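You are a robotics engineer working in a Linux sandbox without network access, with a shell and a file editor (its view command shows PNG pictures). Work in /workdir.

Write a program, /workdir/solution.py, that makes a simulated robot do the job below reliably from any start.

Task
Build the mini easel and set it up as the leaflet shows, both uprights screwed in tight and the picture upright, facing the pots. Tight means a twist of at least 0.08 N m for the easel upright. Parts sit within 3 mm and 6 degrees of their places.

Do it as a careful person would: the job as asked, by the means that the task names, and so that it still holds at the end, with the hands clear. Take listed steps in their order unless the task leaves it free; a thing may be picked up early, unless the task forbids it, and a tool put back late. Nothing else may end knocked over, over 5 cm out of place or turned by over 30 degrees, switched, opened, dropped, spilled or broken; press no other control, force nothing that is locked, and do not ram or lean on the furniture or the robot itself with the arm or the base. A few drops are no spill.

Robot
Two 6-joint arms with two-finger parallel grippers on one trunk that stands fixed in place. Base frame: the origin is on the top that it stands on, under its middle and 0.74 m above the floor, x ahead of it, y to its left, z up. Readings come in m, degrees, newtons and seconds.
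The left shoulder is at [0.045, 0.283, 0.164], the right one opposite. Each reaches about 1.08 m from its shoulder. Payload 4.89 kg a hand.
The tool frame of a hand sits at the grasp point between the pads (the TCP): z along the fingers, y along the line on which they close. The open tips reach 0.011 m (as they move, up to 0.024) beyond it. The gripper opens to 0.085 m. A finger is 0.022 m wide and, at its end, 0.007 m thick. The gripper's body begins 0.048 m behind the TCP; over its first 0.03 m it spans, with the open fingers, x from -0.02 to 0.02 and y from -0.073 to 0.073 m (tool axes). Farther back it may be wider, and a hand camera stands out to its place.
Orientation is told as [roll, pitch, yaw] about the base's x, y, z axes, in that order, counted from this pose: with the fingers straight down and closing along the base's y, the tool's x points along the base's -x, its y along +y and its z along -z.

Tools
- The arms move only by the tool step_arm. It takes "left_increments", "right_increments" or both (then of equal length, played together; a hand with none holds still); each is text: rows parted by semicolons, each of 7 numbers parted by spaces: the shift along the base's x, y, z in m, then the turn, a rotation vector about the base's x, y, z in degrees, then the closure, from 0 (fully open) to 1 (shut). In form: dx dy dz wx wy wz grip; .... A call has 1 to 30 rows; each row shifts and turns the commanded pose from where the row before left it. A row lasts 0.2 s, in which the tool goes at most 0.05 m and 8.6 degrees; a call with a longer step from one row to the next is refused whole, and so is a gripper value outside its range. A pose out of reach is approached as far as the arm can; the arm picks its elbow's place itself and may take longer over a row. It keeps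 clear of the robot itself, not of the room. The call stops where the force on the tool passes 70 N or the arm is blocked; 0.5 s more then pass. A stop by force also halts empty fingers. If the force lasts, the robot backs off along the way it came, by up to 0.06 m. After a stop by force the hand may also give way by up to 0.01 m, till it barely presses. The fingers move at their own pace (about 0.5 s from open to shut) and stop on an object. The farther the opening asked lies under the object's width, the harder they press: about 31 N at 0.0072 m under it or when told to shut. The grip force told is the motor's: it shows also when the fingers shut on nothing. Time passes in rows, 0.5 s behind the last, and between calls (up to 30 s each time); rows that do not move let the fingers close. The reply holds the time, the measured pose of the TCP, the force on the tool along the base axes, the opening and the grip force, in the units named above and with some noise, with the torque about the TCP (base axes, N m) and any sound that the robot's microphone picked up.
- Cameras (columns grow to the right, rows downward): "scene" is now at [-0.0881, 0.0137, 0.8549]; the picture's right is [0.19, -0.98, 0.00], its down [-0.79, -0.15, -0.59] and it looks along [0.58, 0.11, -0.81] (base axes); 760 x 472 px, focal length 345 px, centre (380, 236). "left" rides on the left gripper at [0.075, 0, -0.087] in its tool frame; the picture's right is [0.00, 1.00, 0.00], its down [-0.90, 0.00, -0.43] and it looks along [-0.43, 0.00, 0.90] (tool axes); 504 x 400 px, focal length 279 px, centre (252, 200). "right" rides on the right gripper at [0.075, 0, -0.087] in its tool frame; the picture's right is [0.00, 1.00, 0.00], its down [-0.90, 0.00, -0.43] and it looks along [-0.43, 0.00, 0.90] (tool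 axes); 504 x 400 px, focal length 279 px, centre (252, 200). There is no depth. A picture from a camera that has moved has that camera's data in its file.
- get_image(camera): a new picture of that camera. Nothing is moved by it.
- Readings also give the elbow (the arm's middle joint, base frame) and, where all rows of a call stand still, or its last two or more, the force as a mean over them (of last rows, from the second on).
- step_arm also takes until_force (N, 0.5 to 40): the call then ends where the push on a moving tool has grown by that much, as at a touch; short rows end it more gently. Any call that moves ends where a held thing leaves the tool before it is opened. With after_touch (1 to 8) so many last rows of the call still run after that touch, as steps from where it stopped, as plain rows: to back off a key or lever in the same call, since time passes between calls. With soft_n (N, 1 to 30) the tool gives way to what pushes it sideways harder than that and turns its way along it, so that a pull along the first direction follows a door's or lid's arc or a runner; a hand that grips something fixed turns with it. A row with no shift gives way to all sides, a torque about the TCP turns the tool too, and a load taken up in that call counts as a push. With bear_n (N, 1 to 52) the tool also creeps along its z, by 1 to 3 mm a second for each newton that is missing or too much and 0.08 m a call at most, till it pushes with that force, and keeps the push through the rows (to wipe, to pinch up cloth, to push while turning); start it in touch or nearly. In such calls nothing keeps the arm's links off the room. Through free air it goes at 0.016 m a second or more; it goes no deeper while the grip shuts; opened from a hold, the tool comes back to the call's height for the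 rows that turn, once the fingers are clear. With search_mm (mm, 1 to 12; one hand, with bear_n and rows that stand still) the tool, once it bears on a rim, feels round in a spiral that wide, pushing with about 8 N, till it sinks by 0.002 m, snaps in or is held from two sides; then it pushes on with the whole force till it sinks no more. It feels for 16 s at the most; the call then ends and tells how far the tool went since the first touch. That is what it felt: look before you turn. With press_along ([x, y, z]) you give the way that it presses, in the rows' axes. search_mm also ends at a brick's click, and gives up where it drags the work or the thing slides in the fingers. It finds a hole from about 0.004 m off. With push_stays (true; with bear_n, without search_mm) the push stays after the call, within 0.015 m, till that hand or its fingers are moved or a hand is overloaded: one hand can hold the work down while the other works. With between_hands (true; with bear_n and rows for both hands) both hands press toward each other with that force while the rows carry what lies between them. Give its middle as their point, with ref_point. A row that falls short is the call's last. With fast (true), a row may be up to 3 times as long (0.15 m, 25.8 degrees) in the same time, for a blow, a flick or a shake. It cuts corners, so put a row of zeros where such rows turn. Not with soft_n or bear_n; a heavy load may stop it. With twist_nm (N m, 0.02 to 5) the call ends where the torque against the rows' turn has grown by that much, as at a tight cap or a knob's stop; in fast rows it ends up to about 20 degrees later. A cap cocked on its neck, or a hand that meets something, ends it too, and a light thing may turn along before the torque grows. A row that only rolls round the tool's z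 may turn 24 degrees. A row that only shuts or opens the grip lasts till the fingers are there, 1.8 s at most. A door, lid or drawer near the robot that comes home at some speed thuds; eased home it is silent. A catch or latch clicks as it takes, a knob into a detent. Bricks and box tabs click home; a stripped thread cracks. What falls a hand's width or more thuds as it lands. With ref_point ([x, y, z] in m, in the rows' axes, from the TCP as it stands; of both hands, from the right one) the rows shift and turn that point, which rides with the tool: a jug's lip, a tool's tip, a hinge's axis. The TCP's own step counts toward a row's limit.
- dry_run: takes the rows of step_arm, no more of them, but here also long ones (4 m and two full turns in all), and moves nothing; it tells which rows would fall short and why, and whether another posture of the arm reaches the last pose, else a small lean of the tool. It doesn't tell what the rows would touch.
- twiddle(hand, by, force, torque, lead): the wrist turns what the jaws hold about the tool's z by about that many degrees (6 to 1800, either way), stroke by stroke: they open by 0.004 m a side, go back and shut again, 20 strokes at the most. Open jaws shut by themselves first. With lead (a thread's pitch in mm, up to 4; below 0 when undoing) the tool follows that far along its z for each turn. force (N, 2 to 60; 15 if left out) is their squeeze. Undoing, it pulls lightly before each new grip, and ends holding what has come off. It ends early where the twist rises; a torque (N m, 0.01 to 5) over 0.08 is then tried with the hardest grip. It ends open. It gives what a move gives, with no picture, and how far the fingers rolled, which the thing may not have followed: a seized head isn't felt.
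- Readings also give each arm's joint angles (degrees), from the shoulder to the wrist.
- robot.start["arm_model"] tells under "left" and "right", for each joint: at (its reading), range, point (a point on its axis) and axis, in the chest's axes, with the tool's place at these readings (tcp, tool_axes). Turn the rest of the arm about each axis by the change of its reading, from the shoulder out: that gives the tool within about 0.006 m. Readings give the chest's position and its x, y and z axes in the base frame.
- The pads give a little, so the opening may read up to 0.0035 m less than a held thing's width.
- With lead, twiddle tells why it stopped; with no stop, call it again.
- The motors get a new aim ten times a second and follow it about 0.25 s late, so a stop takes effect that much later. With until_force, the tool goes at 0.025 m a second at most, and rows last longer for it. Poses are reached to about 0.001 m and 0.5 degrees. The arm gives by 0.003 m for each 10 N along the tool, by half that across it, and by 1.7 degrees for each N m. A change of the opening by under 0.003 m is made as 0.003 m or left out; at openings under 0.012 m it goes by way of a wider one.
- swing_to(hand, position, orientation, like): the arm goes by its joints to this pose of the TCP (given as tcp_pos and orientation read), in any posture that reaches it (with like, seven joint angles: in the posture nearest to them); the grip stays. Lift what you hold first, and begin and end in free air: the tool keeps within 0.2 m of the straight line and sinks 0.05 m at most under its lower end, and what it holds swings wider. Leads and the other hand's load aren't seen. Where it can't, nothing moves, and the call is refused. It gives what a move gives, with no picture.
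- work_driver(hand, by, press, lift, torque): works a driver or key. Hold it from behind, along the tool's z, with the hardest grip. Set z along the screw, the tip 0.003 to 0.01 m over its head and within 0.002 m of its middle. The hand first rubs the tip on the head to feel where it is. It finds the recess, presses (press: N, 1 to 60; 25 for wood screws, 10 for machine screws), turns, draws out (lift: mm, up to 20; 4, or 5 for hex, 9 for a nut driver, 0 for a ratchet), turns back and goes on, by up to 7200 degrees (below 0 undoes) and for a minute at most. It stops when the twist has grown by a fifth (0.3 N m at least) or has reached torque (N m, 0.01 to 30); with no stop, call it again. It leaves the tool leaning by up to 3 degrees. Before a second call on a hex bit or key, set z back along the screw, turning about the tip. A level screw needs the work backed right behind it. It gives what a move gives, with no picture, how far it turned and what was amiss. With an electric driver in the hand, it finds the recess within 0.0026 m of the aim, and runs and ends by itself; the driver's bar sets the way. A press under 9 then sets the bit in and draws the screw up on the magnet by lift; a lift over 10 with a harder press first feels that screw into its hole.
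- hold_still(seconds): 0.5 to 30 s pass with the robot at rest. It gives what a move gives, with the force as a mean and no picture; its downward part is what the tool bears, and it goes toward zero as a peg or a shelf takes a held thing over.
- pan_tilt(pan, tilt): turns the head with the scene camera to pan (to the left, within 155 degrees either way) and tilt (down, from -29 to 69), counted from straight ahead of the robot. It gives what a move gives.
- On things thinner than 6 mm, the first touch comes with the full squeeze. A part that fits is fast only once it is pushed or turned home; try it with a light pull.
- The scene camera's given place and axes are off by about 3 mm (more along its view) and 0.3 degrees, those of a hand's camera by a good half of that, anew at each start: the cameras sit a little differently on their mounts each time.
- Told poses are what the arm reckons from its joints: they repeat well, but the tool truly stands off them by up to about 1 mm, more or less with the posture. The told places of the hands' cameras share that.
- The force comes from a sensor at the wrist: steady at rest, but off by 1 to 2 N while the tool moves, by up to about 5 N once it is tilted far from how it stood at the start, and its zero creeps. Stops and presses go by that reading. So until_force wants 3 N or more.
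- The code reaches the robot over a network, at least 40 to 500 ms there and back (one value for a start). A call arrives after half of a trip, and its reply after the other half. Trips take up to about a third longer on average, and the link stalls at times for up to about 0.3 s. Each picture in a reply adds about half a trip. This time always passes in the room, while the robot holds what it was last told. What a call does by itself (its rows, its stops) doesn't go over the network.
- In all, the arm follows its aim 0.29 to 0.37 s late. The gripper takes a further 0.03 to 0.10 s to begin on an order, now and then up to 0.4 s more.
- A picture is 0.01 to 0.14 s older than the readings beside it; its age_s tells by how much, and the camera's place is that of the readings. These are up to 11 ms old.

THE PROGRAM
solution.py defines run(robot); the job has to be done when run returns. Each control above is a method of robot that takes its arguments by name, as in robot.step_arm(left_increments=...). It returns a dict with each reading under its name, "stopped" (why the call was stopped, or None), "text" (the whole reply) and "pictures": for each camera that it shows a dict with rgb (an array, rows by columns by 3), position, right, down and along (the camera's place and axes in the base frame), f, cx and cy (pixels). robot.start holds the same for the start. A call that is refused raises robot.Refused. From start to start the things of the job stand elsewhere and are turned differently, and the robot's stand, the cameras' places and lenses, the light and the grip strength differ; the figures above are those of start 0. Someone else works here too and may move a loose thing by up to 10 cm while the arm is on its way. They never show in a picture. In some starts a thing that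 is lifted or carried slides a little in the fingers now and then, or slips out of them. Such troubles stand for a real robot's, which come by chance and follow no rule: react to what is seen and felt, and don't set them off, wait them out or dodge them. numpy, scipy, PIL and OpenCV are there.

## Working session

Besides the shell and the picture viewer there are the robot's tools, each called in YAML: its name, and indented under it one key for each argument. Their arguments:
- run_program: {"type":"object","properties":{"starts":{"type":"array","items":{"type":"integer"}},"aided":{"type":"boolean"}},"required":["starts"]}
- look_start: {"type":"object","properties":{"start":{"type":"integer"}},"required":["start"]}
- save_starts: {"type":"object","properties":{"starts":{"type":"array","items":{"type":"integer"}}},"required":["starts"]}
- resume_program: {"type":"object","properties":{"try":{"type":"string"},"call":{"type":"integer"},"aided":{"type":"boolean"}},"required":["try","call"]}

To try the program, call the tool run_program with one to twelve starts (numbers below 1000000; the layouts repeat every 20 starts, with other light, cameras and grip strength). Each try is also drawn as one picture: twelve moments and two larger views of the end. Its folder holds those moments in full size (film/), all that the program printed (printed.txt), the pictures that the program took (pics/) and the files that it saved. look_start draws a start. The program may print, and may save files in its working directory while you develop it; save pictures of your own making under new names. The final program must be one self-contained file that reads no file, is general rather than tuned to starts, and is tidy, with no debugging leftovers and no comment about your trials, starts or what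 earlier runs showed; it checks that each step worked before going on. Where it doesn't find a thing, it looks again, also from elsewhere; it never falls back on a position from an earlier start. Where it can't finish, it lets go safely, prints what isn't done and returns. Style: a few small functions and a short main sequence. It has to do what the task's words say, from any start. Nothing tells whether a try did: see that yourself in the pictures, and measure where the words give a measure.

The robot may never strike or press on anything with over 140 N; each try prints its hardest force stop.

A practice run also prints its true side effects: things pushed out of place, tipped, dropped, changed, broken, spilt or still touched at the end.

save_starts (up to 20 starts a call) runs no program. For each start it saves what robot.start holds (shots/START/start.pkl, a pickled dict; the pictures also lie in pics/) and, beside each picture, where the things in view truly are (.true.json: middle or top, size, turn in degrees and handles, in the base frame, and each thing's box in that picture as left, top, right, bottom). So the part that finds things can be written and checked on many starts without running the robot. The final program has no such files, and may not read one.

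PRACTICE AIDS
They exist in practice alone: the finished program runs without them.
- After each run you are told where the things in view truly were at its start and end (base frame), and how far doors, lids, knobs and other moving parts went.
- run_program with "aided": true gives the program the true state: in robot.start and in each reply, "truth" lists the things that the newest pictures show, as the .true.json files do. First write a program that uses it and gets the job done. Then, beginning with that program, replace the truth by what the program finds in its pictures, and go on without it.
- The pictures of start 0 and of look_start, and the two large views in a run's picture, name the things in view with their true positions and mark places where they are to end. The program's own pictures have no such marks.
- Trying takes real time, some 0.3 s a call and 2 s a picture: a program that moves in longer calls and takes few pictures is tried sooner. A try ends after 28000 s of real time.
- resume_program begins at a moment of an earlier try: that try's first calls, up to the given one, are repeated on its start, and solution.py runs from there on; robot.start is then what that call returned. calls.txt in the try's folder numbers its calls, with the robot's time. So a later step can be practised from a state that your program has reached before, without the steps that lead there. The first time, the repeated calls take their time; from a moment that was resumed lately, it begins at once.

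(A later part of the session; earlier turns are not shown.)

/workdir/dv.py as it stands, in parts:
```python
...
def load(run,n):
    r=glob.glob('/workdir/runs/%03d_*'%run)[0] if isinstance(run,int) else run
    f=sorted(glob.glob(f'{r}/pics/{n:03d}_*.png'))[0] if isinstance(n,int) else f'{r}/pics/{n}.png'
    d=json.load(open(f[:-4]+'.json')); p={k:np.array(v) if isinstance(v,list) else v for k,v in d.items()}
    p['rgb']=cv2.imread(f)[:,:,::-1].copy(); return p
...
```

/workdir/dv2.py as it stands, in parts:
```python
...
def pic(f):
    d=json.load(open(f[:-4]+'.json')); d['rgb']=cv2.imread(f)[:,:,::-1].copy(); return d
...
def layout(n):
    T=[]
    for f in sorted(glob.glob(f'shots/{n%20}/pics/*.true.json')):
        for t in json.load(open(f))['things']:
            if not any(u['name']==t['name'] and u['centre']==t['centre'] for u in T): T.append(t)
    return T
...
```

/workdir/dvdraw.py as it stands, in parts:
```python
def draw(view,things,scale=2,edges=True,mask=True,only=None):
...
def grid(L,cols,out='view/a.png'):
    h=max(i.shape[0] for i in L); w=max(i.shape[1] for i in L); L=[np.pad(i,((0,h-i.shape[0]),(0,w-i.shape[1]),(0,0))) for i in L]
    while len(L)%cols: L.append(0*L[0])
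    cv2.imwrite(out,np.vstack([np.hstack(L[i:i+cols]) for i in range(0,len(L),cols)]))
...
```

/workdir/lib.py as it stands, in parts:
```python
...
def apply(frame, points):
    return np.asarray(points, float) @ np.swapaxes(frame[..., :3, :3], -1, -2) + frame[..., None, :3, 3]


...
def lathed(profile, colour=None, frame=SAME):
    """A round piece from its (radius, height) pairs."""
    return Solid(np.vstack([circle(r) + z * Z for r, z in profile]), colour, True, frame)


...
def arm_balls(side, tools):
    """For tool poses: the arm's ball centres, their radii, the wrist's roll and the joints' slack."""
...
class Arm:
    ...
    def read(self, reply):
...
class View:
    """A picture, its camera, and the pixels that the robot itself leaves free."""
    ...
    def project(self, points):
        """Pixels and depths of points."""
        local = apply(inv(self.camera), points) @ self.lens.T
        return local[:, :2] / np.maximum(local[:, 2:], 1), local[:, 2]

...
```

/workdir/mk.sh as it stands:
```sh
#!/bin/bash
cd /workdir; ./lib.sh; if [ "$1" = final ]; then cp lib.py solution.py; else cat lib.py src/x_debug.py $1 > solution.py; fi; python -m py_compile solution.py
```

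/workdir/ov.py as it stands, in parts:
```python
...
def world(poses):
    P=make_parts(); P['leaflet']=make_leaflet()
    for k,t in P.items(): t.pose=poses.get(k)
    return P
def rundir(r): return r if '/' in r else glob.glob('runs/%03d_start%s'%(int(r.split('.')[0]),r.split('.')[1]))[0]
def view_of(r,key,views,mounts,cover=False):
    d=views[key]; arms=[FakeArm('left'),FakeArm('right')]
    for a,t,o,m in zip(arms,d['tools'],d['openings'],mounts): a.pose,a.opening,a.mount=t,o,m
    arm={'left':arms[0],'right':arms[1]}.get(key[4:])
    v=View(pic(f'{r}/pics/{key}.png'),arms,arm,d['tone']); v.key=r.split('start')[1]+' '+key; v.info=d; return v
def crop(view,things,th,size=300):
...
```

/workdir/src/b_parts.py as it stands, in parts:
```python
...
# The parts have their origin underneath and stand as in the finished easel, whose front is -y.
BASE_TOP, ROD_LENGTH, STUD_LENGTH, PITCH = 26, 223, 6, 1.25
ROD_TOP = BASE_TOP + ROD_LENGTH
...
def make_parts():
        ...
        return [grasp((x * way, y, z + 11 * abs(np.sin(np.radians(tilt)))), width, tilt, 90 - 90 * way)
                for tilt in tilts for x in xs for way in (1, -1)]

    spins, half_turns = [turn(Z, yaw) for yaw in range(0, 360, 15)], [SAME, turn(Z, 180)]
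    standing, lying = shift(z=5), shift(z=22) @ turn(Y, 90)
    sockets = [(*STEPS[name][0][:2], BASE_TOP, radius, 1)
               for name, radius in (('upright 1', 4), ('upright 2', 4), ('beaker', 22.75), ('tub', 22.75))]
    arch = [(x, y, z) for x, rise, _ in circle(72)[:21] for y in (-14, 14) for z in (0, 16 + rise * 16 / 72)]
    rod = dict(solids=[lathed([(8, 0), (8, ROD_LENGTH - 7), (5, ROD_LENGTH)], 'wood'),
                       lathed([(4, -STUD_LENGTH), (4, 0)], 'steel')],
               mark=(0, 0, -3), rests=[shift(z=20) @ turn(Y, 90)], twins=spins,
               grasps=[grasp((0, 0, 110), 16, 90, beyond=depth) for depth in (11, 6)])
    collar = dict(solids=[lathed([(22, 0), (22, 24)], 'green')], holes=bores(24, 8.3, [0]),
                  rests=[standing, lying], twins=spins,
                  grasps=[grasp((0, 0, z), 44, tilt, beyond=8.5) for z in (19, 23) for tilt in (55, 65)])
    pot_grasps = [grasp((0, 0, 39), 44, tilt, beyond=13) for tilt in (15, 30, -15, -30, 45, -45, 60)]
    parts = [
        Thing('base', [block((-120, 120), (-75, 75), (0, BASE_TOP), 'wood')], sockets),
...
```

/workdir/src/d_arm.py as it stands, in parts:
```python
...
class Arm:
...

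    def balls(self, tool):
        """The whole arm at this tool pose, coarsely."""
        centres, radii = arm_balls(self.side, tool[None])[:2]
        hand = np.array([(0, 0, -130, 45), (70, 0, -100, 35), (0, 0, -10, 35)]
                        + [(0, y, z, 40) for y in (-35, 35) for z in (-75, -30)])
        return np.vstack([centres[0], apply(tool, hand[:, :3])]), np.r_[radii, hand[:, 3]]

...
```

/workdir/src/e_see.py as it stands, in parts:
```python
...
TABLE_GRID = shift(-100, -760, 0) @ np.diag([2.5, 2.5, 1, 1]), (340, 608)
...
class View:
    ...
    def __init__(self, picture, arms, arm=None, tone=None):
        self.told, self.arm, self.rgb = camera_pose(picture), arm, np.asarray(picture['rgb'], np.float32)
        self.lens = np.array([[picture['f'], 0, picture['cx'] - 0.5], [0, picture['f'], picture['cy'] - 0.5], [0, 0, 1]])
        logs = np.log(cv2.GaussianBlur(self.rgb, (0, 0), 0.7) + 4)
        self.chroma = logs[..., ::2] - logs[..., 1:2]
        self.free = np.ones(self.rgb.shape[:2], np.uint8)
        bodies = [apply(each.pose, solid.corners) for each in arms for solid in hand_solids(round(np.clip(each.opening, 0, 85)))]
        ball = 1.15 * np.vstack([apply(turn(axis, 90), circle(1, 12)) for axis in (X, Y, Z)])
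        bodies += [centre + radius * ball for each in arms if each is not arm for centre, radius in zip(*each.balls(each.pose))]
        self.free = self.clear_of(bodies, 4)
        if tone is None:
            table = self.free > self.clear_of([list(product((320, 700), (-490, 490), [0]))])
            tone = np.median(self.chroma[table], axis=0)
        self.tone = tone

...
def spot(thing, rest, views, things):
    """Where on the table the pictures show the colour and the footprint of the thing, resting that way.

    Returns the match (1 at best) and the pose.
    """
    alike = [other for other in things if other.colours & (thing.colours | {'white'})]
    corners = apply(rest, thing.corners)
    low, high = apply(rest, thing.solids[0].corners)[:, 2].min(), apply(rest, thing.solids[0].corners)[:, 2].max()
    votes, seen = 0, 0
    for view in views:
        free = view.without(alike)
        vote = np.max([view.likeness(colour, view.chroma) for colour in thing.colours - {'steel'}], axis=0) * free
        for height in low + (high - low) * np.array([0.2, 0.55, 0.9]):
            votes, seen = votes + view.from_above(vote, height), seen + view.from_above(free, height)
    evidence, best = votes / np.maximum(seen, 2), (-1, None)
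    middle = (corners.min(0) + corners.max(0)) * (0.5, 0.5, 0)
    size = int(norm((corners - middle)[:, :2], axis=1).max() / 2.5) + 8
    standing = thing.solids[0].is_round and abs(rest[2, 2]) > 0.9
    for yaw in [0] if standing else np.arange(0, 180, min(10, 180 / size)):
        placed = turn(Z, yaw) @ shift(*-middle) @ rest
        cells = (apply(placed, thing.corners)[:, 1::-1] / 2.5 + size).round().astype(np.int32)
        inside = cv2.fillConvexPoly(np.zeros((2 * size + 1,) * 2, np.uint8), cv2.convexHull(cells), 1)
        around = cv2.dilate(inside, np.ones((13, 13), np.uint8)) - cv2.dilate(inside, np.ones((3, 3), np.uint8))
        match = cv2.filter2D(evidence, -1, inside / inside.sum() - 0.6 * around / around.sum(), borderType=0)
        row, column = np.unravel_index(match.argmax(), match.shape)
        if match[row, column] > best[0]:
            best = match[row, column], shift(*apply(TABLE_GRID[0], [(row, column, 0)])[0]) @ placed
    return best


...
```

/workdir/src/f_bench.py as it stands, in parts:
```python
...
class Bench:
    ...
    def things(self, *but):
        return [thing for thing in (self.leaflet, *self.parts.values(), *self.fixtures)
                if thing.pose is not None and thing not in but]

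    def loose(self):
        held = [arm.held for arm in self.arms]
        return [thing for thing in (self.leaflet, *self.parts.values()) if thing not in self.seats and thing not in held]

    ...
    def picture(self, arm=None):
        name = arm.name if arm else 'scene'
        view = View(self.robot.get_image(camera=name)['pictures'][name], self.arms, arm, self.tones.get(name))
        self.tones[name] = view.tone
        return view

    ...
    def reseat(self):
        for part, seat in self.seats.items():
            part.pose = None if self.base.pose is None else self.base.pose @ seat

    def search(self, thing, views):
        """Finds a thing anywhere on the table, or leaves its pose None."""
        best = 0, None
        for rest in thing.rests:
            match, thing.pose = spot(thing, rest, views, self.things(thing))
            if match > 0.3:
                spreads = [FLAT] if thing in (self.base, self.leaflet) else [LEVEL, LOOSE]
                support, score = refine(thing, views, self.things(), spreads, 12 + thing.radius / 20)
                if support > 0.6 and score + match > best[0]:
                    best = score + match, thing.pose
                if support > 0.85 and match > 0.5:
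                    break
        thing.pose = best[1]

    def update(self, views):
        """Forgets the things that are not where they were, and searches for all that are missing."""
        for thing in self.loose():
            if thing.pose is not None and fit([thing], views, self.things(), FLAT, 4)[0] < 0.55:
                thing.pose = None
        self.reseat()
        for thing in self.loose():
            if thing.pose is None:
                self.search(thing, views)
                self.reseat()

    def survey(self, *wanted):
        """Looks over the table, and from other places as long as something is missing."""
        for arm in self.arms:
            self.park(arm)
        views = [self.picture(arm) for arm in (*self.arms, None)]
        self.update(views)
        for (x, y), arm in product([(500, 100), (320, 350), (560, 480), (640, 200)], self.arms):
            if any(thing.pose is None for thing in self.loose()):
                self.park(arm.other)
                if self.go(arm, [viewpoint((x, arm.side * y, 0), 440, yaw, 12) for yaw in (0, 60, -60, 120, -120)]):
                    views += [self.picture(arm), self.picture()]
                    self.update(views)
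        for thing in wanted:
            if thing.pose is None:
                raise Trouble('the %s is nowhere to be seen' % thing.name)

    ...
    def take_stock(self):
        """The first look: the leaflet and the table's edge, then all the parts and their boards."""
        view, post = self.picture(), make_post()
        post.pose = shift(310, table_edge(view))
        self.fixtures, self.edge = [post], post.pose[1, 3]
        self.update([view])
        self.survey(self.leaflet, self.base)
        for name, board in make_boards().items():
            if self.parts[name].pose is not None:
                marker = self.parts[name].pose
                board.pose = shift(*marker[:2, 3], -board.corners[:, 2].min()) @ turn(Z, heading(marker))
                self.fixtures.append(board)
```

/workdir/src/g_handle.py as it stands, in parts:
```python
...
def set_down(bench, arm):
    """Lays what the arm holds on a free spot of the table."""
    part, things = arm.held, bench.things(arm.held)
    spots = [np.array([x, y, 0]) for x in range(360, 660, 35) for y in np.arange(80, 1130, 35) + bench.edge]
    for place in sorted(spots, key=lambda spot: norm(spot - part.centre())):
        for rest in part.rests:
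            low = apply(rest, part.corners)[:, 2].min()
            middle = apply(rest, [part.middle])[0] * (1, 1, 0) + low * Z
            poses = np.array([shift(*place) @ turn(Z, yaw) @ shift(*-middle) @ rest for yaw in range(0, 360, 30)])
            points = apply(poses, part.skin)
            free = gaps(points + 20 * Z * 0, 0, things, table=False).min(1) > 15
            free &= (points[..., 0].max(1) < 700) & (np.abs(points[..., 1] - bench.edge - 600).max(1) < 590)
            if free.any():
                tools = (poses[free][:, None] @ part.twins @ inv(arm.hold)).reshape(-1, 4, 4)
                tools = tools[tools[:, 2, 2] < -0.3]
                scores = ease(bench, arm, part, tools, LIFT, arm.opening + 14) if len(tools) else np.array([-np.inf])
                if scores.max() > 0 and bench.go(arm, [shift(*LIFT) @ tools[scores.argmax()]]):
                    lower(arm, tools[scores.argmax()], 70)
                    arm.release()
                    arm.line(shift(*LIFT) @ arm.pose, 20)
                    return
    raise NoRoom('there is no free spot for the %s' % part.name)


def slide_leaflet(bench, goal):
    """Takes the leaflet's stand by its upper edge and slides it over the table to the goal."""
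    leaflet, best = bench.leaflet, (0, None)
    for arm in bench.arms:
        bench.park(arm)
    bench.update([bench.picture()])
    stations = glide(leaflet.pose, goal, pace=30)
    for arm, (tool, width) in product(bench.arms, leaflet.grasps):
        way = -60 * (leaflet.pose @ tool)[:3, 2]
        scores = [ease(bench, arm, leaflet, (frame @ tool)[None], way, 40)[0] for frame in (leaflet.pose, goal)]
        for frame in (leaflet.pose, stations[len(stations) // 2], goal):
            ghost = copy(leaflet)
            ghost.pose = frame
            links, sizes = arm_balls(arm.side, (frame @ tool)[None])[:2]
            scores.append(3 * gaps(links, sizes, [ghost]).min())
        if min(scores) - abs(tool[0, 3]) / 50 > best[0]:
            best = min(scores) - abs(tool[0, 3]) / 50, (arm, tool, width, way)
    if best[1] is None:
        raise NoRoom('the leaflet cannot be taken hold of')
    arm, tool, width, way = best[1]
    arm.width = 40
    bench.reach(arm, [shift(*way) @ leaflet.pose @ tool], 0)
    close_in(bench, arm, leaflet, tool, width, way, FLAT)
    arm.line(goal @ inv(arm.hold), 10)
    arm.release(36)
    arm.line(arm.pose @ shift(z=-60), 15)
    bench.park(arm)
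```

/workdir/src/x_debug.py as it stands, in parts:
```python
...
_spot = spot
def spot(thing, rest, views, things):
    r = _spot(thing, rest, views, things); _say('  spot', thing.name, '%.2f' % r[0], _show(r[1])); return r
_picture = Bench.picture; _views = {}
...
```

```bash
cd /workdir && cat dvdraw.py dv2.py lay.py; python3 lay.py
```

```text
def draw(view,things,scale=2,edges=True,mask=True,only=None):
    im=cv2.resize(view.rgb[:,:,::-1].astype(np.uint8),None,fx=scale,fy=scale,interpolation=cv2.INTER_CUBIC)
    if mask:
        cs,_=cv2.findContours(cv2.resize(view.free,None,fx=scale,fy=scale,interpolation=0),cv2.RETR_LIST,cv2.CHAIN_APPROX_NONE); cv2.drawContours(im,cs,-1,(255,0,255),1)
    things=[t for t in things if t.pose is not None and None not in t.colours]
    for t in only or things:
        s=outline(view,t,things)
        if s:
            px=view.project(s[0])[0]
            if edges: off,cl=find_edges(view,px,s[1],s[2],3)
            for i,p in enumerate(px):
                c=(0,255,255)
                if edges: c=(0,255,0) if abs(off[i])<0.7 and cl[i]>0.075 else (0,255,255) if abs(off[i])<1.5 and cl[i]>0.075 else (0,0,255)
                cv2.circle(im,tuple((((p+0.5)*scale-0.5)*8).round().astype(int)),int(5*min(scale,2)),c,-1,cv2.LINE_AA,3)
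    cv2.putText(im,getattr(view,'key',''),(5,18),0,0.6,(0,255,255),1)
    return im
def grid(L,cols,out='view/a.png'):
    h=max(i.shape[0] for i in L); w=max(i.shape[1] for i in L); L=[np.pad(i,((0,h-i.shape[0]),(0,w-i.shape[1]),(0,0))) for i in L]
    while len(L)%cols: L.append(0*L[0])
    cv2.imwrite(out,np.vstack([np.hstack(L[i:i+cols]) for i in range(0,len(L),cols)]))
def show(T): return 'None' if T is None else '(%.1f %.1f %.1f) yaw %.1f lean %.1f'%(*T[:3,3],heading(T),angle(T[:3,2],Z))
import json,glob,pickle,cv2,numpy as np,re
import lib as S
from lib import *
np.set_printoptions(precision=2,suppress=True,linewidth=150)
CAM=pose(np.column_stack([[0,1,0],unit(np.array([-0.9,0,-0.43])),unit(np.array([-0.43,0,0.9]))]),(75,0,-87))
class FakeArm:
    def __init__(s,name): s.name=name; s.side=1 if name=='left' else -1; s.mount=np.eye(4); s.opening=85; s.pose=None
    balls=Arm.balls
def pic(f):
    d=json.load(open(f[:-4]+'.json')); d['rgb']=cv2.imread(f)[:,:,::-1].copy(); return d
def load_run(r,openings={}):
    arms={n:FakeArm(n) for n in ('left','right')}
    fs=sorted(glob.glob(r+'/pics/*.png')); out={}
    for n in arms: arms[n].pose=camera_pose(pic(r+f'/pics/000_{n}.png'))@inv(CAM)
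    for f in fs:
        k=f.split('/')[-1][:-4]; n=k.split('_')[1]; d=pic(f)
        if n in arms: arms[n].pose=camera_pose(d)@inv(CAM); arms[n].opening=openings.get(int(k[:3]),85)
        v=View(d,list(arms.values()),arms.get(n)); v.key=k; v.tool=arms[n].pose if n in arms else None; out[k]=v
    return out,arms
def layout(n):
    T=[]
    for f in sorted(glob.glob(f'shots/{n%20}/pics/*.true.json')):
        for t in json.load(open(f))['things']:
            if not any(u['name']==t['name'] and u['centre']==t['centre'] for u in T): T.append(t)
    return T
exec(open('/workdir/dvdraw.py').read())
from dv2 import *
short={'arched crest rail':'crest','canvas clamp':'clamp','canvas ledge':'ledge','canvas rest board':'LB','easel base':'base','easel upright':'rod','mini easel leaflet':'leaf','paint tub':'tub','posy study canvas':'canv','rinsing beaker':'beak','spacer collar':'col','upright rest board':'RB'}
for n in range(20):
    T={}
    for f in glob.glob(f'shots/{n}/pics/*.true.json'):
        for t in json.load(open(f))['things']:
            c=np.round(1000*np.array(t['centre'])).astype(int)
            T[(short.get(t['name'],t['name']),tuple(c))]=t
    print(n,' '.join('%s(%d,%d,%d|%d%s)'%(k[0],*k[1],t['yaw'],'' if t['tilt'] in(0,) or k[0]=='rod' else '/%d'%t['tilt']) for k,t in sorted(T.items()) if k[0] not in('ledge','crest','canv','rod')))
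0 LB(539,381,13|96) RB(505,-196,13|87) base(508,68,13|-1) beak(510,458,37|96) clamp(606,249,15|-1/8) col(506,-410,12|162) col(568,-69,18|71/19) leaf(202,144,133|96) tub(319,494,23|-36)
1 LB(515,240,13|90) RB(485,-345,13|93) base(507,-22,13|88) beak(495,320,37|90) clamp(389,55,9|-90/7) col(494,-230,21|-144) col(580,-237,21|103) leaf(201,-96,133|97) tub(483,405,23|-168)
2 LB(511,289,13|96) RB(511,-290,13|91) base(512,-12,13|100) beak(483,367,37|96) clamp(554,207,23|6) col(374,-109,12|96) col(444,-495,12|30) tub(659,366,29|-132/18)
3 LB(515,240,13|90) RB(515,-340,13|90) base(449,-59,13|99) beak(466,304,37|63) clamp(657,48,9|81/7) col(417,-230,21|166) col(599,-145,12|-151) leaf(215,-50,133|90) tub(569,329,32|96)
4 LB(552,298,13|92) RB(515,-290,13|90) base(444,6,13|90) beak(515,368,37|-117) clamp(695,411,11|105/2) col(621,-107,12|179) col(652,-8,12|-45) leaf(213,-17,133|96) tub(635,128,23|67)
5 LB(483,195,13|82) RB(527,-397,13|99) base(498,-80,13|91) beak(518,277,37|172) clamp(506,104,23|-8) col(591,-269,21|-72) col(626,-73,12|-154) tub(648,394,23|-11)
6 LB(487,252,13|88) RB(465,-340,13|90) base(444,-48,13|92) beak(435,328,37|-1) clamp(525,131,20|-176/32) col(409,-498,12|-92) col(579,-11,12|6) leaf(175,-75,133|93) tub(235,318,23|-4)
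7 LB(537,297,13|88) RB(520,-296,13|96) base(512,-18,13|95) beak(519,378,37|88) clamp(655,442,12|31/17) col(371,-95,12|155) col(653,9,12|105) tub(671,123,23|-1)
8 LB(515,190,13|90) RB(510,-395,13|83) base(495,-100,13|90) beak(525,276,37|-95) clamp(596,93,23|21/7) col(464,-284,21|2) col(636,-87,12|-36) tub(490,361,23|27)
9 LB(515,290,13|90) RB(515,-295,13|87) base(475,-22,13|-88) beak(462,386,37|-175) clamp(642,208,18|-1/13) col(589,-497,12|136) col(634,-101,12|-50) tub(602,91,23|149)
10 LB(494,258,13|94) RB(515,-340,13|90) base(554,-33,13|66) beak(469,319,37|-60) clamp(590,416,11|-120/1) col(358,-215,17|179/15) col(576,-259,21|-75) leaf(189,-64,133|100) tub(396,388,28|-80/17)
11 LB(483,234,13|89) RB(520,-344,13|87) base(495,-59,13|93) beak(464,315,37|89) clamp(647,-24,6|58/10) col(463,-526,12|-23) col(524,-219,20|-88/25) leaf(190,-2,133|88) tub(364,445,23|135)
12 LB(496,249,13|90) RB(515,-340,13|90) base(454,-53,13|91) beak(500,334,37|-75) clamp(532,163,23|0) col(485,-504,12|156) col(636,-237,21|-92) leaf(191,-64,133|84) tub(634,328,32|42)
13 LB(491,321,13|94) RB(526,-296,13|101) base(452,34,13|-99) beak(447,385,37|-89) clamp(516,505,9|-77/7) col(386,-208,21|76) col(621,19,12|158) tub(592,96,23|-120)
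14 LB(496,223,13|95) RB(515,-340,13|90) base(453,-49,13|-87) beak(469,301,37|95) clamp(599,-1,6|71/10) col(530,-511,12|-86) col(640,-141,12|104) leaf(199,-43,133|88) tub(653,404,23|4)
15 LB(461,337,13|91) RB(454,-240,13|84) base(454,60,13|-86) beak(407,411,37|100) clamp(497,251,23|1) col(378,-146,21|-172) col(592,35,12|118) leaf(170,77,133|92) tub(573,521,23|-164)
16 LB(484,336,13|95) RB(489,-240,13|93) base(492,41,13|89) beak(513,429,37|-152) clamp(653,178,10|98/7) col(397,-127,21|-133) col(633,-36,12|-95) leaf(191,96,133|85) tub(591,514,22|-178/89)
17 LB(497,283,13|84) RB(515,-290,13|90) base(488,14,13|89) beak(510,358,37|8) clamp(644,160,11|-110/21) col(502,-471,12|105) col(634,-98,12|-63) tub(589,417,27|-159/14)
18 LB(528,194,13|91) RB(493,-389,13|91) base(475,-111,13|33) beak(477,262,37|74) clamp(644,80,16|-163/15) col(364,-288,21|43) col(676,-157,12|-144) leaf(215,-94,133|92) tub(456,409,23|20)
19 LB(498,345,13|90) RB(529,-245,13|87) base(503,79,13|92) beak(478,425,37|90) clamp(534,259,23|0) col(377,-27,12|59) col(657,-58,12|-138) leaf(213,53,133|91) tub(638,137,23|38)
```

```bash
cd /workdir && python3 - <<'E'
import re
s=open('ov.py').read()
s=s.replace("""    v=View(pic(f'{r}/pics/{key}.png'),arms,arm,d['tone'])""","""    files=[f for f in sorted(glob.glob(r+'/pics/*.png'),key=lambda f:int(f.split('/')[-1].split('_')[0])) if not f.split('/')[-1].startswith('000_')]
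    files=files[len(files)-len(views):]; f=files[list(views).index(key)]; assert f.endswith(key.split('_')[1]+'.png'),(f,key)
    v=View(pic(f),arms,arm,d['tone'])""")
s=s.replace("int(k[:3])","int(k.split('_')[0])").replace("key[4:]","key.split('_')[1]")
open('ov.py','w').write(s)
E
sed -n 1,140p runs/015_start0/log.txt | cut -c1-230 | grep -v -e ' spot ' -e ' refine ' -e 'fit update' | head -90
```

```text
  1    0.0 pic scene
  2    8.1 step l park<survey<take_stock 6  [491.1 259.6 378.1] [ 0.  11.8 -0.2] F [-0.2  0.6  0.4] op 85.1 
  3   10.2 step r park<survey<take_stock 7  [ 541.1 -330.   378.8] [ 0.  11.9  0. ] F [ 0.8  1.2 -0.2] op 85.1 
  4   10.2 pic left
  5   10.2 pic right
  6   10.2 pic scene
  7   10.2 pic scene
  8   18.8 step l slide_leaflet 15  [111.1 136.8 317.3] [ 30.2   0.2 -83.7] F [-1.  -2.1 -0.3] op 40.3 
  9   18.8 pic left
  9   18.8   fit close_in leaflet ['009_left'] 0.87 0.00 (205.5 147.2 0.1) y96.0 l0.0 moved [ 6.1  1.7  0.1 -0.   0.   0. ] err [ 3.6  3.2 -1.6] 
  9   18.8   fit close_in leaflet ['009_left'] 0.87 0.00 (205.2 147.8 0.2) y96.0 l0.1 moved [-0.2  0.6  0.1 -0.   0.  -0. ] err [ 3.4  3.8 -1.5] 
 10   20.6 step l line<close_in<slide_leaflet 3  [127.5 138.9 300.5] [ 29.5  -0.3 -84.2] F [-1.5 -2.3  0. ] op 40.3 
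 11   23.9 step l close_in<slide_leaflet 10 {'until_force': 6} [147.8 141.8 265.2] [ 30.    0.2 -84.1] F [-1.5 -3.1  0.1] op 40.3 
 12   25.2 step l fingers<take<close_in<slide_leafle 1  [147.9 141.8 264.8] [ 29.9   0.3 -83.7] F [-1.6 -2.6 -0.2] op 2.6 
 13   29.4 step l line<slide_leaflet 17  [143.2   1.1 264.5] [ 30.    0.3 -89.8] F [-1.3 -1.7 -1. ] op 2.6 
 14   30.5 step l fingers<release<slide_leaflet 1  [143.4   0.6 265.3] [ 29.9   0.2 -89.8] F [-1.2 -2.6 -0.6] op 38.9 
 15   32.7 step l line<slide_leaflet 7  [113.4   0.9 317.6] [ 29.9   0.2 -89.8] F [-1.2 -2.5 -0.8] op 38.9 
 16   36.8 step l park<slide_leaflet 16  [540.7 329.2 379.2] [ 0.4 12.1  0.1] F [-0.2  1.2  0.5] op 38.9 
 17   40.5 step l calibrate 15  [502.9  87.5 206. ] [-0.1  0.  90.1] F [0.3 0.3 0.1] op 38.9 
 18   40.5 pic left
 19   46.9 step l calibrate 27  [503.4  50.3 205.5] [ -0.4   0.  -89.9] F [ 0.1  0.4 -0.1] op 38.9 
 20   46.9 pic left
 21   51.2 step l calibrate 16  [482.9  71.1 206.6] [  0.2  -0.1 169.9] F [ 0.5 -0.1 -0.1] op 38.9 
 22   51.2 pic left
 22   51.2   fit calibrate base ['018_left', '020_left', '022_left'] 0.96 0.91 (507.1 68.0 -0.1) y-1.0 l0.0 moved [ 0.1  0.1 -0.1  0.  -0.   0.2] err [-0.9 -0.  -0.1] [-0.6  0.1 -3.1  0.1 -0.1 -0. ]
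 23   58.4 step l park<calibrate 28  [540.9 331.5 377.7] [-0.1 11.8  0.1] F [0.2 0.7 0.3] op 38.9 
 24   62.2 step r calibrate 15  [506.5  87.3 205.3] [ 0.1  0.2 90. ] F [ 0.2  0.  -0.2] op 85.1 
 25   62.2 pic right
 26   68.4 step r calibrate 26  [506.9  48.8 205.4] [  0.1   0.1 -90. ] F [-0.3 -0.3  0.1] op 85.1 
 27   68.4 pic right
 28   75.4 step r calibrate 30  [492.9  60.4 205.6] [  0.1   0.  123.7] F [ 1.  -0.1 -0.1] op 85.1 
 29   78.2 step r calibrate 10  [488.2  64.9 205.5] [   0.    -0.3 -170.2] F [ 0.  -0.8  0.1] op 85.1 
 30   78.2 pic right
 30   78.2   fit calibrate base ['025_right', '027_right', '030_right'] 0.96 0.92 (507.6 68.3 -0.6) y-0.8 l0.0 moved [-0.2 -0.4 -0.   0.  -0.  -0. ] err [-0.4  0.3 -0.6] [ 0.   1.  -0.1 -0.  -0.  -0. ]
 31   82.2 step r look<measure 12  [ 511.9 -270.6  197.7] [ -0.1 -14.9 120.2] F [ 0.8 -0.4 -0.2] op 85.1 
 32   82.2 pic right
 33   85.3 step r look<measure 10  [ 434.7 -135.5  143.1] [ -0.2  40.1 120. ] F [-0.3 -0.8  1. ] op 85.1 
 34   85.3 pic right
 35   91.1 step r fetch 20  [ 499.1 -249.3  112. ] [ 0.2  0.1 -3.5] F [0.  0.8 0.5] op 34.0 
 36   91.1 pic right
 36   91.1   fit close_in upright 1 ['036_right'] 0.98 0.00 (608.5 -255.8 24.9) y-15.2 l90.0 moved [-0.9  0.3 -0.   0.   0.   0. ] err [-2.8 -0.2 -0.1] 
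 36   91.1   fit close_in upright 1 ['036_right'] 0.98 0.00 (608.5 -255.8 24.9) y-17.1 l90.0 moved [-0.  0. -0.  0.  0.  0.] err [-2.8 -0.2 -0.1] 
 37   92.8 step r line<close_in<fetch 3  [ 499.3 -249.1   92.8] [-0.4  0.1 -3.4] F [-0.4 -1.1  0.4] op 34.0 
 38   96.2 step r close_in<fetch 9 {'until_force': 6} [ 498.6 -249.1   42.9] [ 0.3 -0.3 -3.4] F [-0.5  0.1 -0.4] op 34.0 
 39   97.4 step r fingers<take<close_in<fetch 1  [ 498.7 -249.3   43. ] [ 0.2 -0.3 -3.4] F [-0.1 -0.5  0. ] op 15.5 
 40   99.5 step r line<fetch 7  [ 498.2 -248.6  112.9] [ 0.3 -0.3 -3.4] F [-0.7  0.1 -0.7] op 15.5 
 41  103.5 step r hand_over 16  [579.1 -80.6 370.3] [ -0.2  45.1 -89.9] F [ 0.7 -2.2  0.3] op 15.5 
 42  103.5 pic right
 42  103.5   fit measure_hold upright 1 ['042_right'] 0.92 0.00 (579.0 -144.5 278.8) y90.7 l44.7 moved [-0.1  0.5 -0.5 -0.1 -0.   0.1] err [-0.2  2.8  1.9] 
 42  103.5   fit measure_hold upright 1 ['042_right'] 0.92 0.00 (579.0 -144.1 278.4) y90.7 l44.6 moved [-0.   0.4 -0.4  0.1 -0.   0. ] err [-0.2  3.1  1.7] 
 43  106.5 step l hand_over 10  [578.5  48.4 473.6] [-43.4  -9.9 -10.7] F [ 1.1  0.6 -0.7] op 36.0 
 44  106.5 pic left
 44  106.5   fit close_in upright 1 ['044_left'] 0.53 0.00 (578.3 -144.9 278.9) y90.7 l44.6 moved [-0.7 -0.8  0.5  0.  -0.   0. ] err [-0.8  2.3  2.2] 
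 44  106.5   fit close_in upright 1 ['044_left'] 0.53 0.00 (578.2 -144.9 278.9) y90.7 l44.6 moved [-0.1 -0.   0.  -0.   0.  -0. ] err [-0.9  2.2  2.2] 
 44  106.5 TROUBLE the upright 1 has moved
 45  109.6 step l park<survey 10  [540.6 330.4 378.9] [-0.2 11.8 -0.3] F [0.7 0.3 0.7] op 36.0 
 46  113.8 step r park<survey 15  [ 542.  -330.4  378.2] [ 0.2 12.   0. ] F [ 0.9  0.4 -0.5] op 15.5 
 47  113.8 pic left
 48  113.8 pic right
 49  113.8 pic scene
```

```bash
cd /workdir && python3 ov.py 15.0:44 15.0:42 15.0:36 15.0:34 && python3 -c "
import cv2; print(cv2.imread('view/a.png').shape)"
```

```text
(1800, 1512, 3)
```

View /workdir/view/a.png

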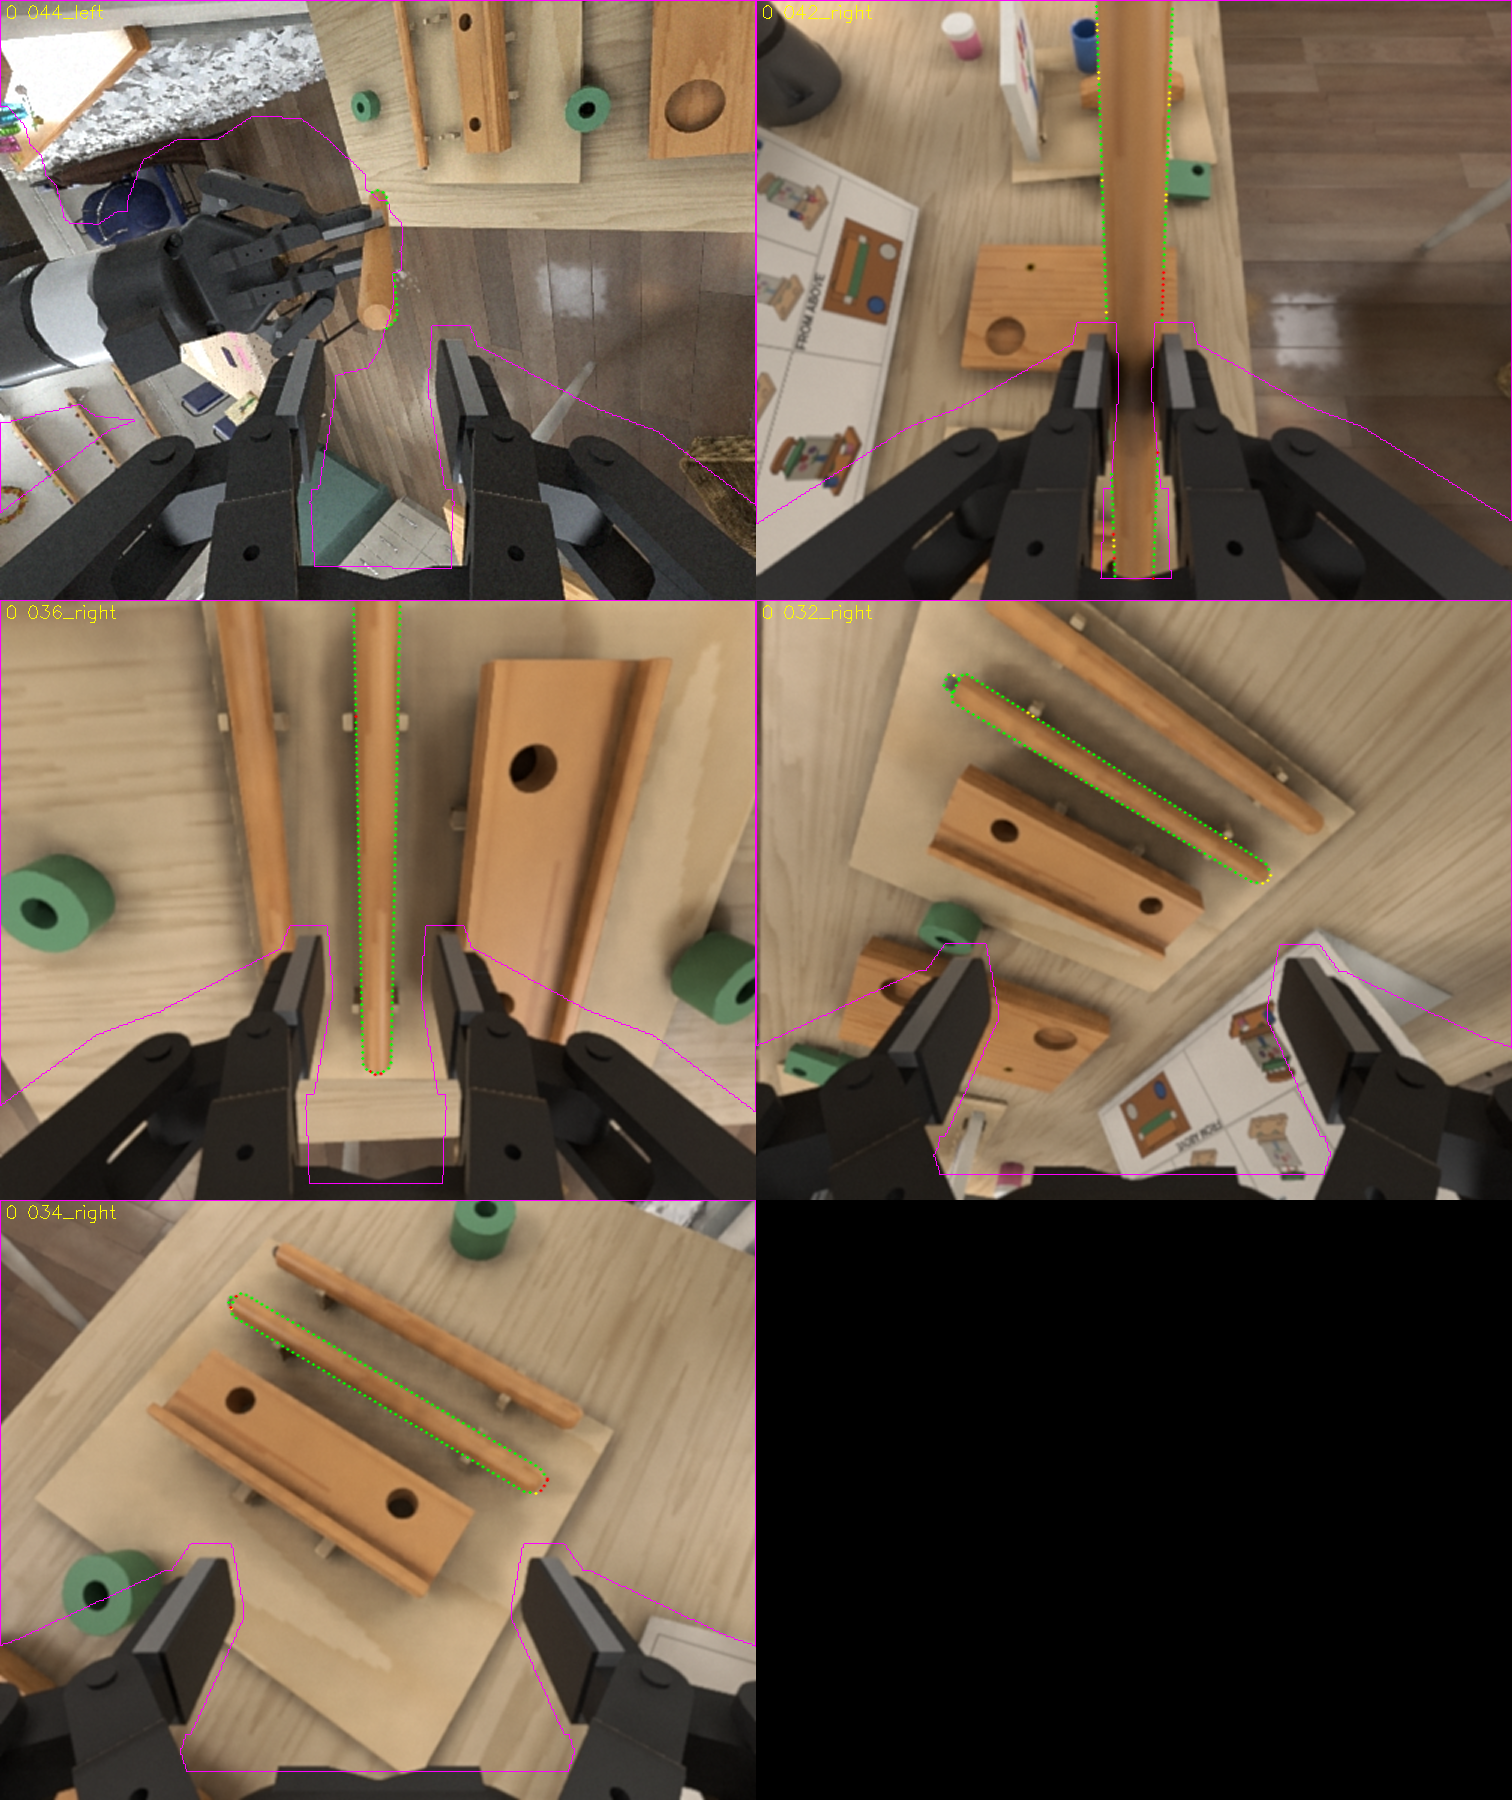

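```bash
cd /workdir && python3 - <<'E'
from dv2 import *
for t in layout(0): print({k:v for k,v in t.items() if k not in('box',)})
E
cat runs/015_start0/printed.txt | tail -30 | cut -c1-250
```

```text
{'name': 'easel base', 'centre': [0.508, 0.068, 0.013], 'size': [0.24, 0.15, 0.026], 'yaw': -1.0, 'tilt': 0, 'foot_top_z': [0.0, 0.026]}
{'name': 'spacer collar', 'centre': [0.568, -0.069, 0.018], 'size': [0.044, 0.044, 0.024], 'yaw': 71.0, 'tilt': 19, 'foot_top_z': [-0.002, 0.038]}
{'name': 'spacer collar', 'centre': [0.506, -0.41, 0.012], 'size': [0.044, 0.044, 0.024], 'yaw': 162.0, 'tilt': 0, 'foot_top_z': [0.0, 0.024]}
{'name': 'canvas ledge', 'centre': [0.506, -0.183, 0.035], 'size': [0.18, 0.054, 0.031], 'yaw': 177.0, 'tilt': 0, 'foot_top_z': [0.019, 0.05]}
{'name': 'posy study canvas', 'centre': [0.432, 0.369, 0.074], 'size': [0.18, 0.017, 0.13], 'yaw': 96.0, 'tilt': 0, 'foot_top_z': [0.009, 0.139]}
{'name': 'canvas clamp', 'centre': [0.606, 0.249, 0.015], 'size': [0.144, 0.051, 0.02], 'yaw': -1.0, 'tilt': 8, 'foot_top_z': [-0.005, 0.035]}
{'name': 'arched crest rail', 'centre': [0.574, 0.381, 0.037], 'size': [0.144, 0.028, 0.032], 'yaw': -174.0, 'tilt': 0, 'foot_top_z': [0.021, 0.053]}
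{'name': 'rinsing beaker', 'centre': [0.51, 0.458, 0.037], 'size': [0.044, 0.044, 0.055], 'yaw': 96.0, 'tilt': 0, 'foot_top_z': [0.009, 0.064]}
{'name': 'paint tub', 'centre': [0.319, 0.494, 0.023], 'size': [0.046, 0.046, 0.046], 'yaw': -36.0, 'tilt': 0, 'foot_top_z': [0.0, 0.047]}
{'name': 'easel upright', 'centre': [0.5, -0.297, 0.025], 'size': [0.016, 0.016, 0.229], 'yaw': 87.0, 'tilt': 90, 'foot_top_z': [0.016, 0.034]}
{'name': 'easel upright', 'centre': [0.503, -0.249, 0.025], 'size': [0.016, 0.016, 0.229], 'yaw': 87.0, 'tilt': 90, 'foot_top_z': [0.016, 0.034]}
{'name': 'mini easel leaflet', 'centre': [0.202, 0.144, 0.133], 'size': [0.42, 0.193, 0.265], 'yaw': 96.0, 'tilt': 0, 'foot_top_z': [0.0, 0.265]}
{'name': 'upright rest board', 'centre': [0.505, -0.196, 0.013], 'size': [0.24, 0.28, 0.025], 'yaw': 87.0, 'tilt': 0, 'foot_top_z': [0.0, 0.025]}
{'name': 'canvas rest board', 'centre': [0.539, 0.381, 0.013], 'size': [0.24, 0.28, 0.025], 'yaw': 96.0, 'tilt': 0, 'foot_top_z': [0.0, 0.025]}
install: the upright 1 has moved
install: the upright 1 has moved
install: the upright 1 has moved
install: the upright 1 has moved
install: the upright 1 has moved
Not done: upright 1, upright 2, collar 1, collar 2, ledge, canvas, clamp, crest, beaker, tub
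calls 102 time 223.4 cpu 20
```

```bash
cd /workdir && python3 - <<'E'
from ov import *
L=[]
for r,n in (('15.0',34),('15.4',None),('15.13',None)):
    r=rundir(r); ev,views=pickle.load(open(r+'/events.pkl','rb'))
    es=[e for e in ev if e['who']=='refined' and 'upright' in e['name'] and len(e['views'])==2]
    e=es[1]; P=world(e['poses']); th=P[e['name']]
    for k in e['views']:
        v=view_of(r,k,views,e['mounts'])
        for z in (0,220):
            c=v.project(apply(th.pose,[(0,0,z)]))[0][0]; sc=8
            for raw in (1,0):
                im=draw(v,[] if raw else list(P.values()),sc,False,False,None if raw else [th]); im=np.pad(im,((500,500),(500,500),(0,0))); x,y=(c*sc+500).astype(int)
                L.append(im[y-110:y+110,x-110:x+110])
grid(L,8)
E
```

```text
(no output)
```

View /workdir/view/a.png

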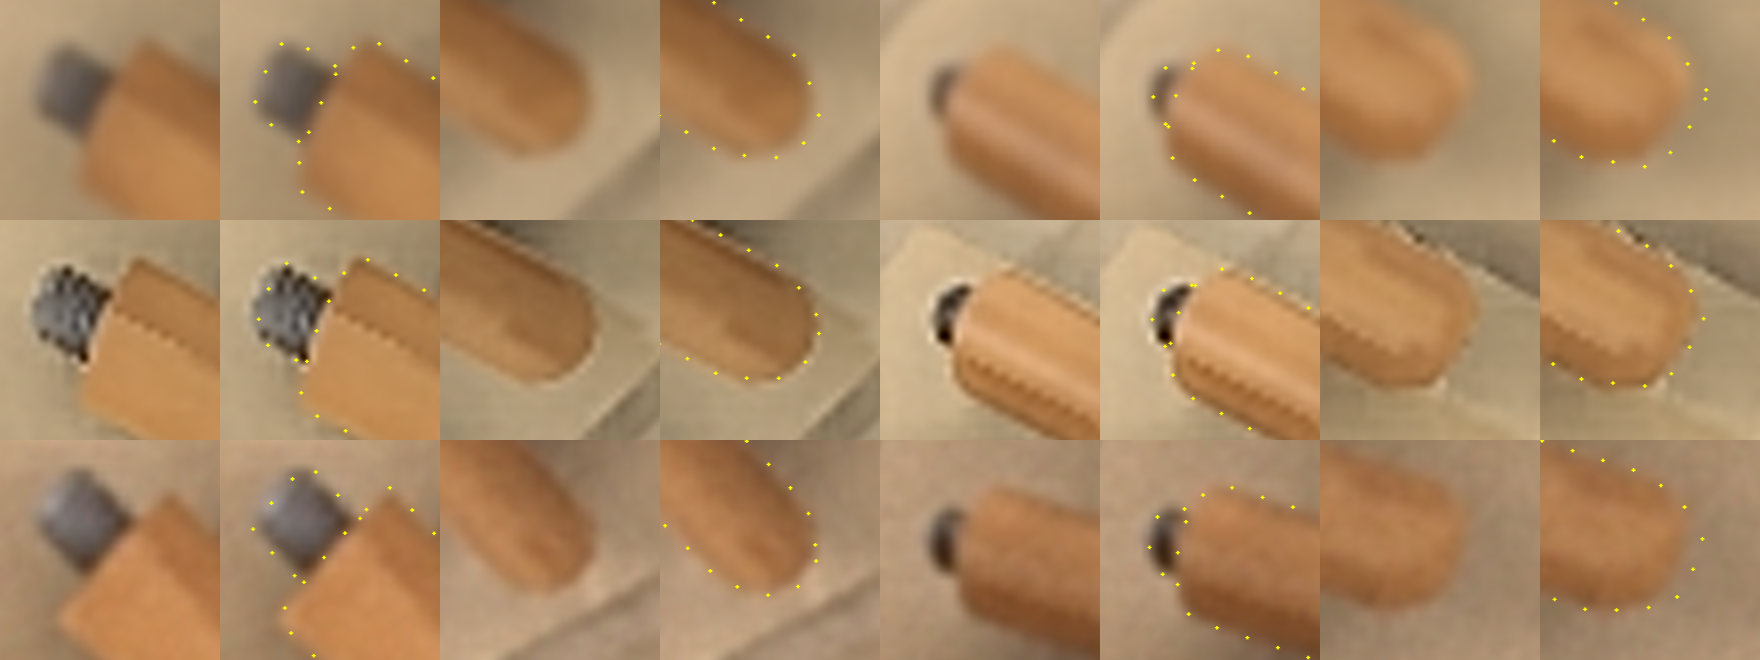

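```bash
cd /workdir && python3 - <<'E'
def sub(f,a,b,n=1):
    s=open(f).read(); assert s.count(a)>=1,(f,a); open(f,'w').write(s.replace(a,b) if n==0 else s.replace(a,b,n))
open('ed.py','w').write('''def sub(f,a,b):
    f='/workdir/src/'+f if '/' not in f and f[1]=='_' else f
    s=open(f).read(); assert s.count(a)==1,(f,s.count(a),a); open(f,'w').write(s.replace(a,b))
''')
from ed import sub
sub('b_parts.py','26, 223, 6, 1.25','26, 222, 7, 1.25')
sub('b_parts.py','(8, ROD_LENGTH - 7)','(8, ROD_LENGTH - 6)')
sub('b_parts.py',"lathed([(4, -STUD_LENGTH), (4, 0)], 'steel')","lathed([(3, -STUD_LENGTH), (4, 1 - STUD_LENGTH), (4, 0)], 'steel')")
sub('d_arm.py','''    def balls(self, tool):
        """The whole arm at this tool pose, coarsely."""
        centres, radii = arm_balls(self.side, tool[None])[:2]
        hand = np.array([(0, 0, -130, 45), (70, 0, -100, 35), (0, 0, -10, 35)]
                        + [(0, y, z, 40) for y in (-35, 35) for z in (-75, -30)])
''','''    def balls(self, tool, fingers=True):
        """The whole arm at this tool pose, coarsely."""
        centres, radii = arm_balls(self.side, tool[None])[:2]
        hand = np.array([(0, 0, -130, 45), (70, 0, -100, 35)]
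                        + fingers * [(0, 0, -10, 35), *product([0], (-35, 35), (-75, -30), [40])])
''')
sub('e_see.py','zip(*each.balls(each.pose))]','zip(*each.balls(each.pose, False))]')
sub('e_see.py','def spot(thing, rest, views, things):','def spot(thing, rest, views, things, edge):')
sub('e_see.py','''    evidence, best = votes / np.maximum(seen, 2), (-1, None)
''','''    evidence, best = votes / np.maximum(seen, 2), (-1, None)
    first = int((edge - TABLE_GRID[0][1, 3]) / 2.5)
    evidence[:, :max(first, 0)] = evidence[:, first + 480:] = evidence[328:] = 0
''')
sub('f_bench.py','spot(thing, rest, views, self.things(thing))','spot(thing, rest, views, self.things(thing), self.edge)')
sub('f_bench.py','''    def update(self, views):
        """Forgets the things that are not where they were, and searches for all that are missing."""
        for thing in self.loose():
''','''    def update(self, views, things):
        """Forgets those of the things that are not where they were, and searches for all that are missing."""
        for thing in things:
''')
sub('f_bench.py','''        self.reseat()
        for thing in self.loose():
            if thing.pose is None:''','''        self.reseat()
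        for thing in things:
            if thing.pose is None:''')
sub('f_bench.py','''        self.update(views)
        for (x, y)''','''        self.update(views, self.loose())
        for (x, y)''')
sub('f_bench.py','''                    self.update(views)
''','''                    self.update(views, [thing for thing in self.loose() if thing.pose is None])
''')
sub('f_bench.py','self.update([view])','self.update([view], [self.leaflet, self.base, self.parts[\'canvas\']])')
sub('g_handle.py','bench.update([bench.picture()])','bench.update([bench.picture()], [leaflet])')
sub('g_handle.py','points + 20 * Z * 0','points')
sub('x_debug.py','''def spot(thing, rest, views, things):
    r = _spot(thing, rest, views, things)''','''def spot(thing, rest, *a):
    r = _spot(thing, rest, *a)''')
E
cat > lg.sh <<'E'
#!/bin/bash
# lg.sh run start [from [to]]
f=$(printf "/workdir/runs/%03d_start%s/log.txt" $1 $2)
awk -v a=${3:-0} -v b=${4:-99999} '($1+0>=a && $1+0<=b) || !($1 ~ /^[0-9]+$/)' $f | grep -v -e ' spot ' -e 'fit update' -e ' pic ' | sed -e 's/  */ /g' -e 's/\[ /[/g' | cut -c1-${W:-200}
E
chmod +x lg.sh; ./mk.sh
```

```text
(no output)
```

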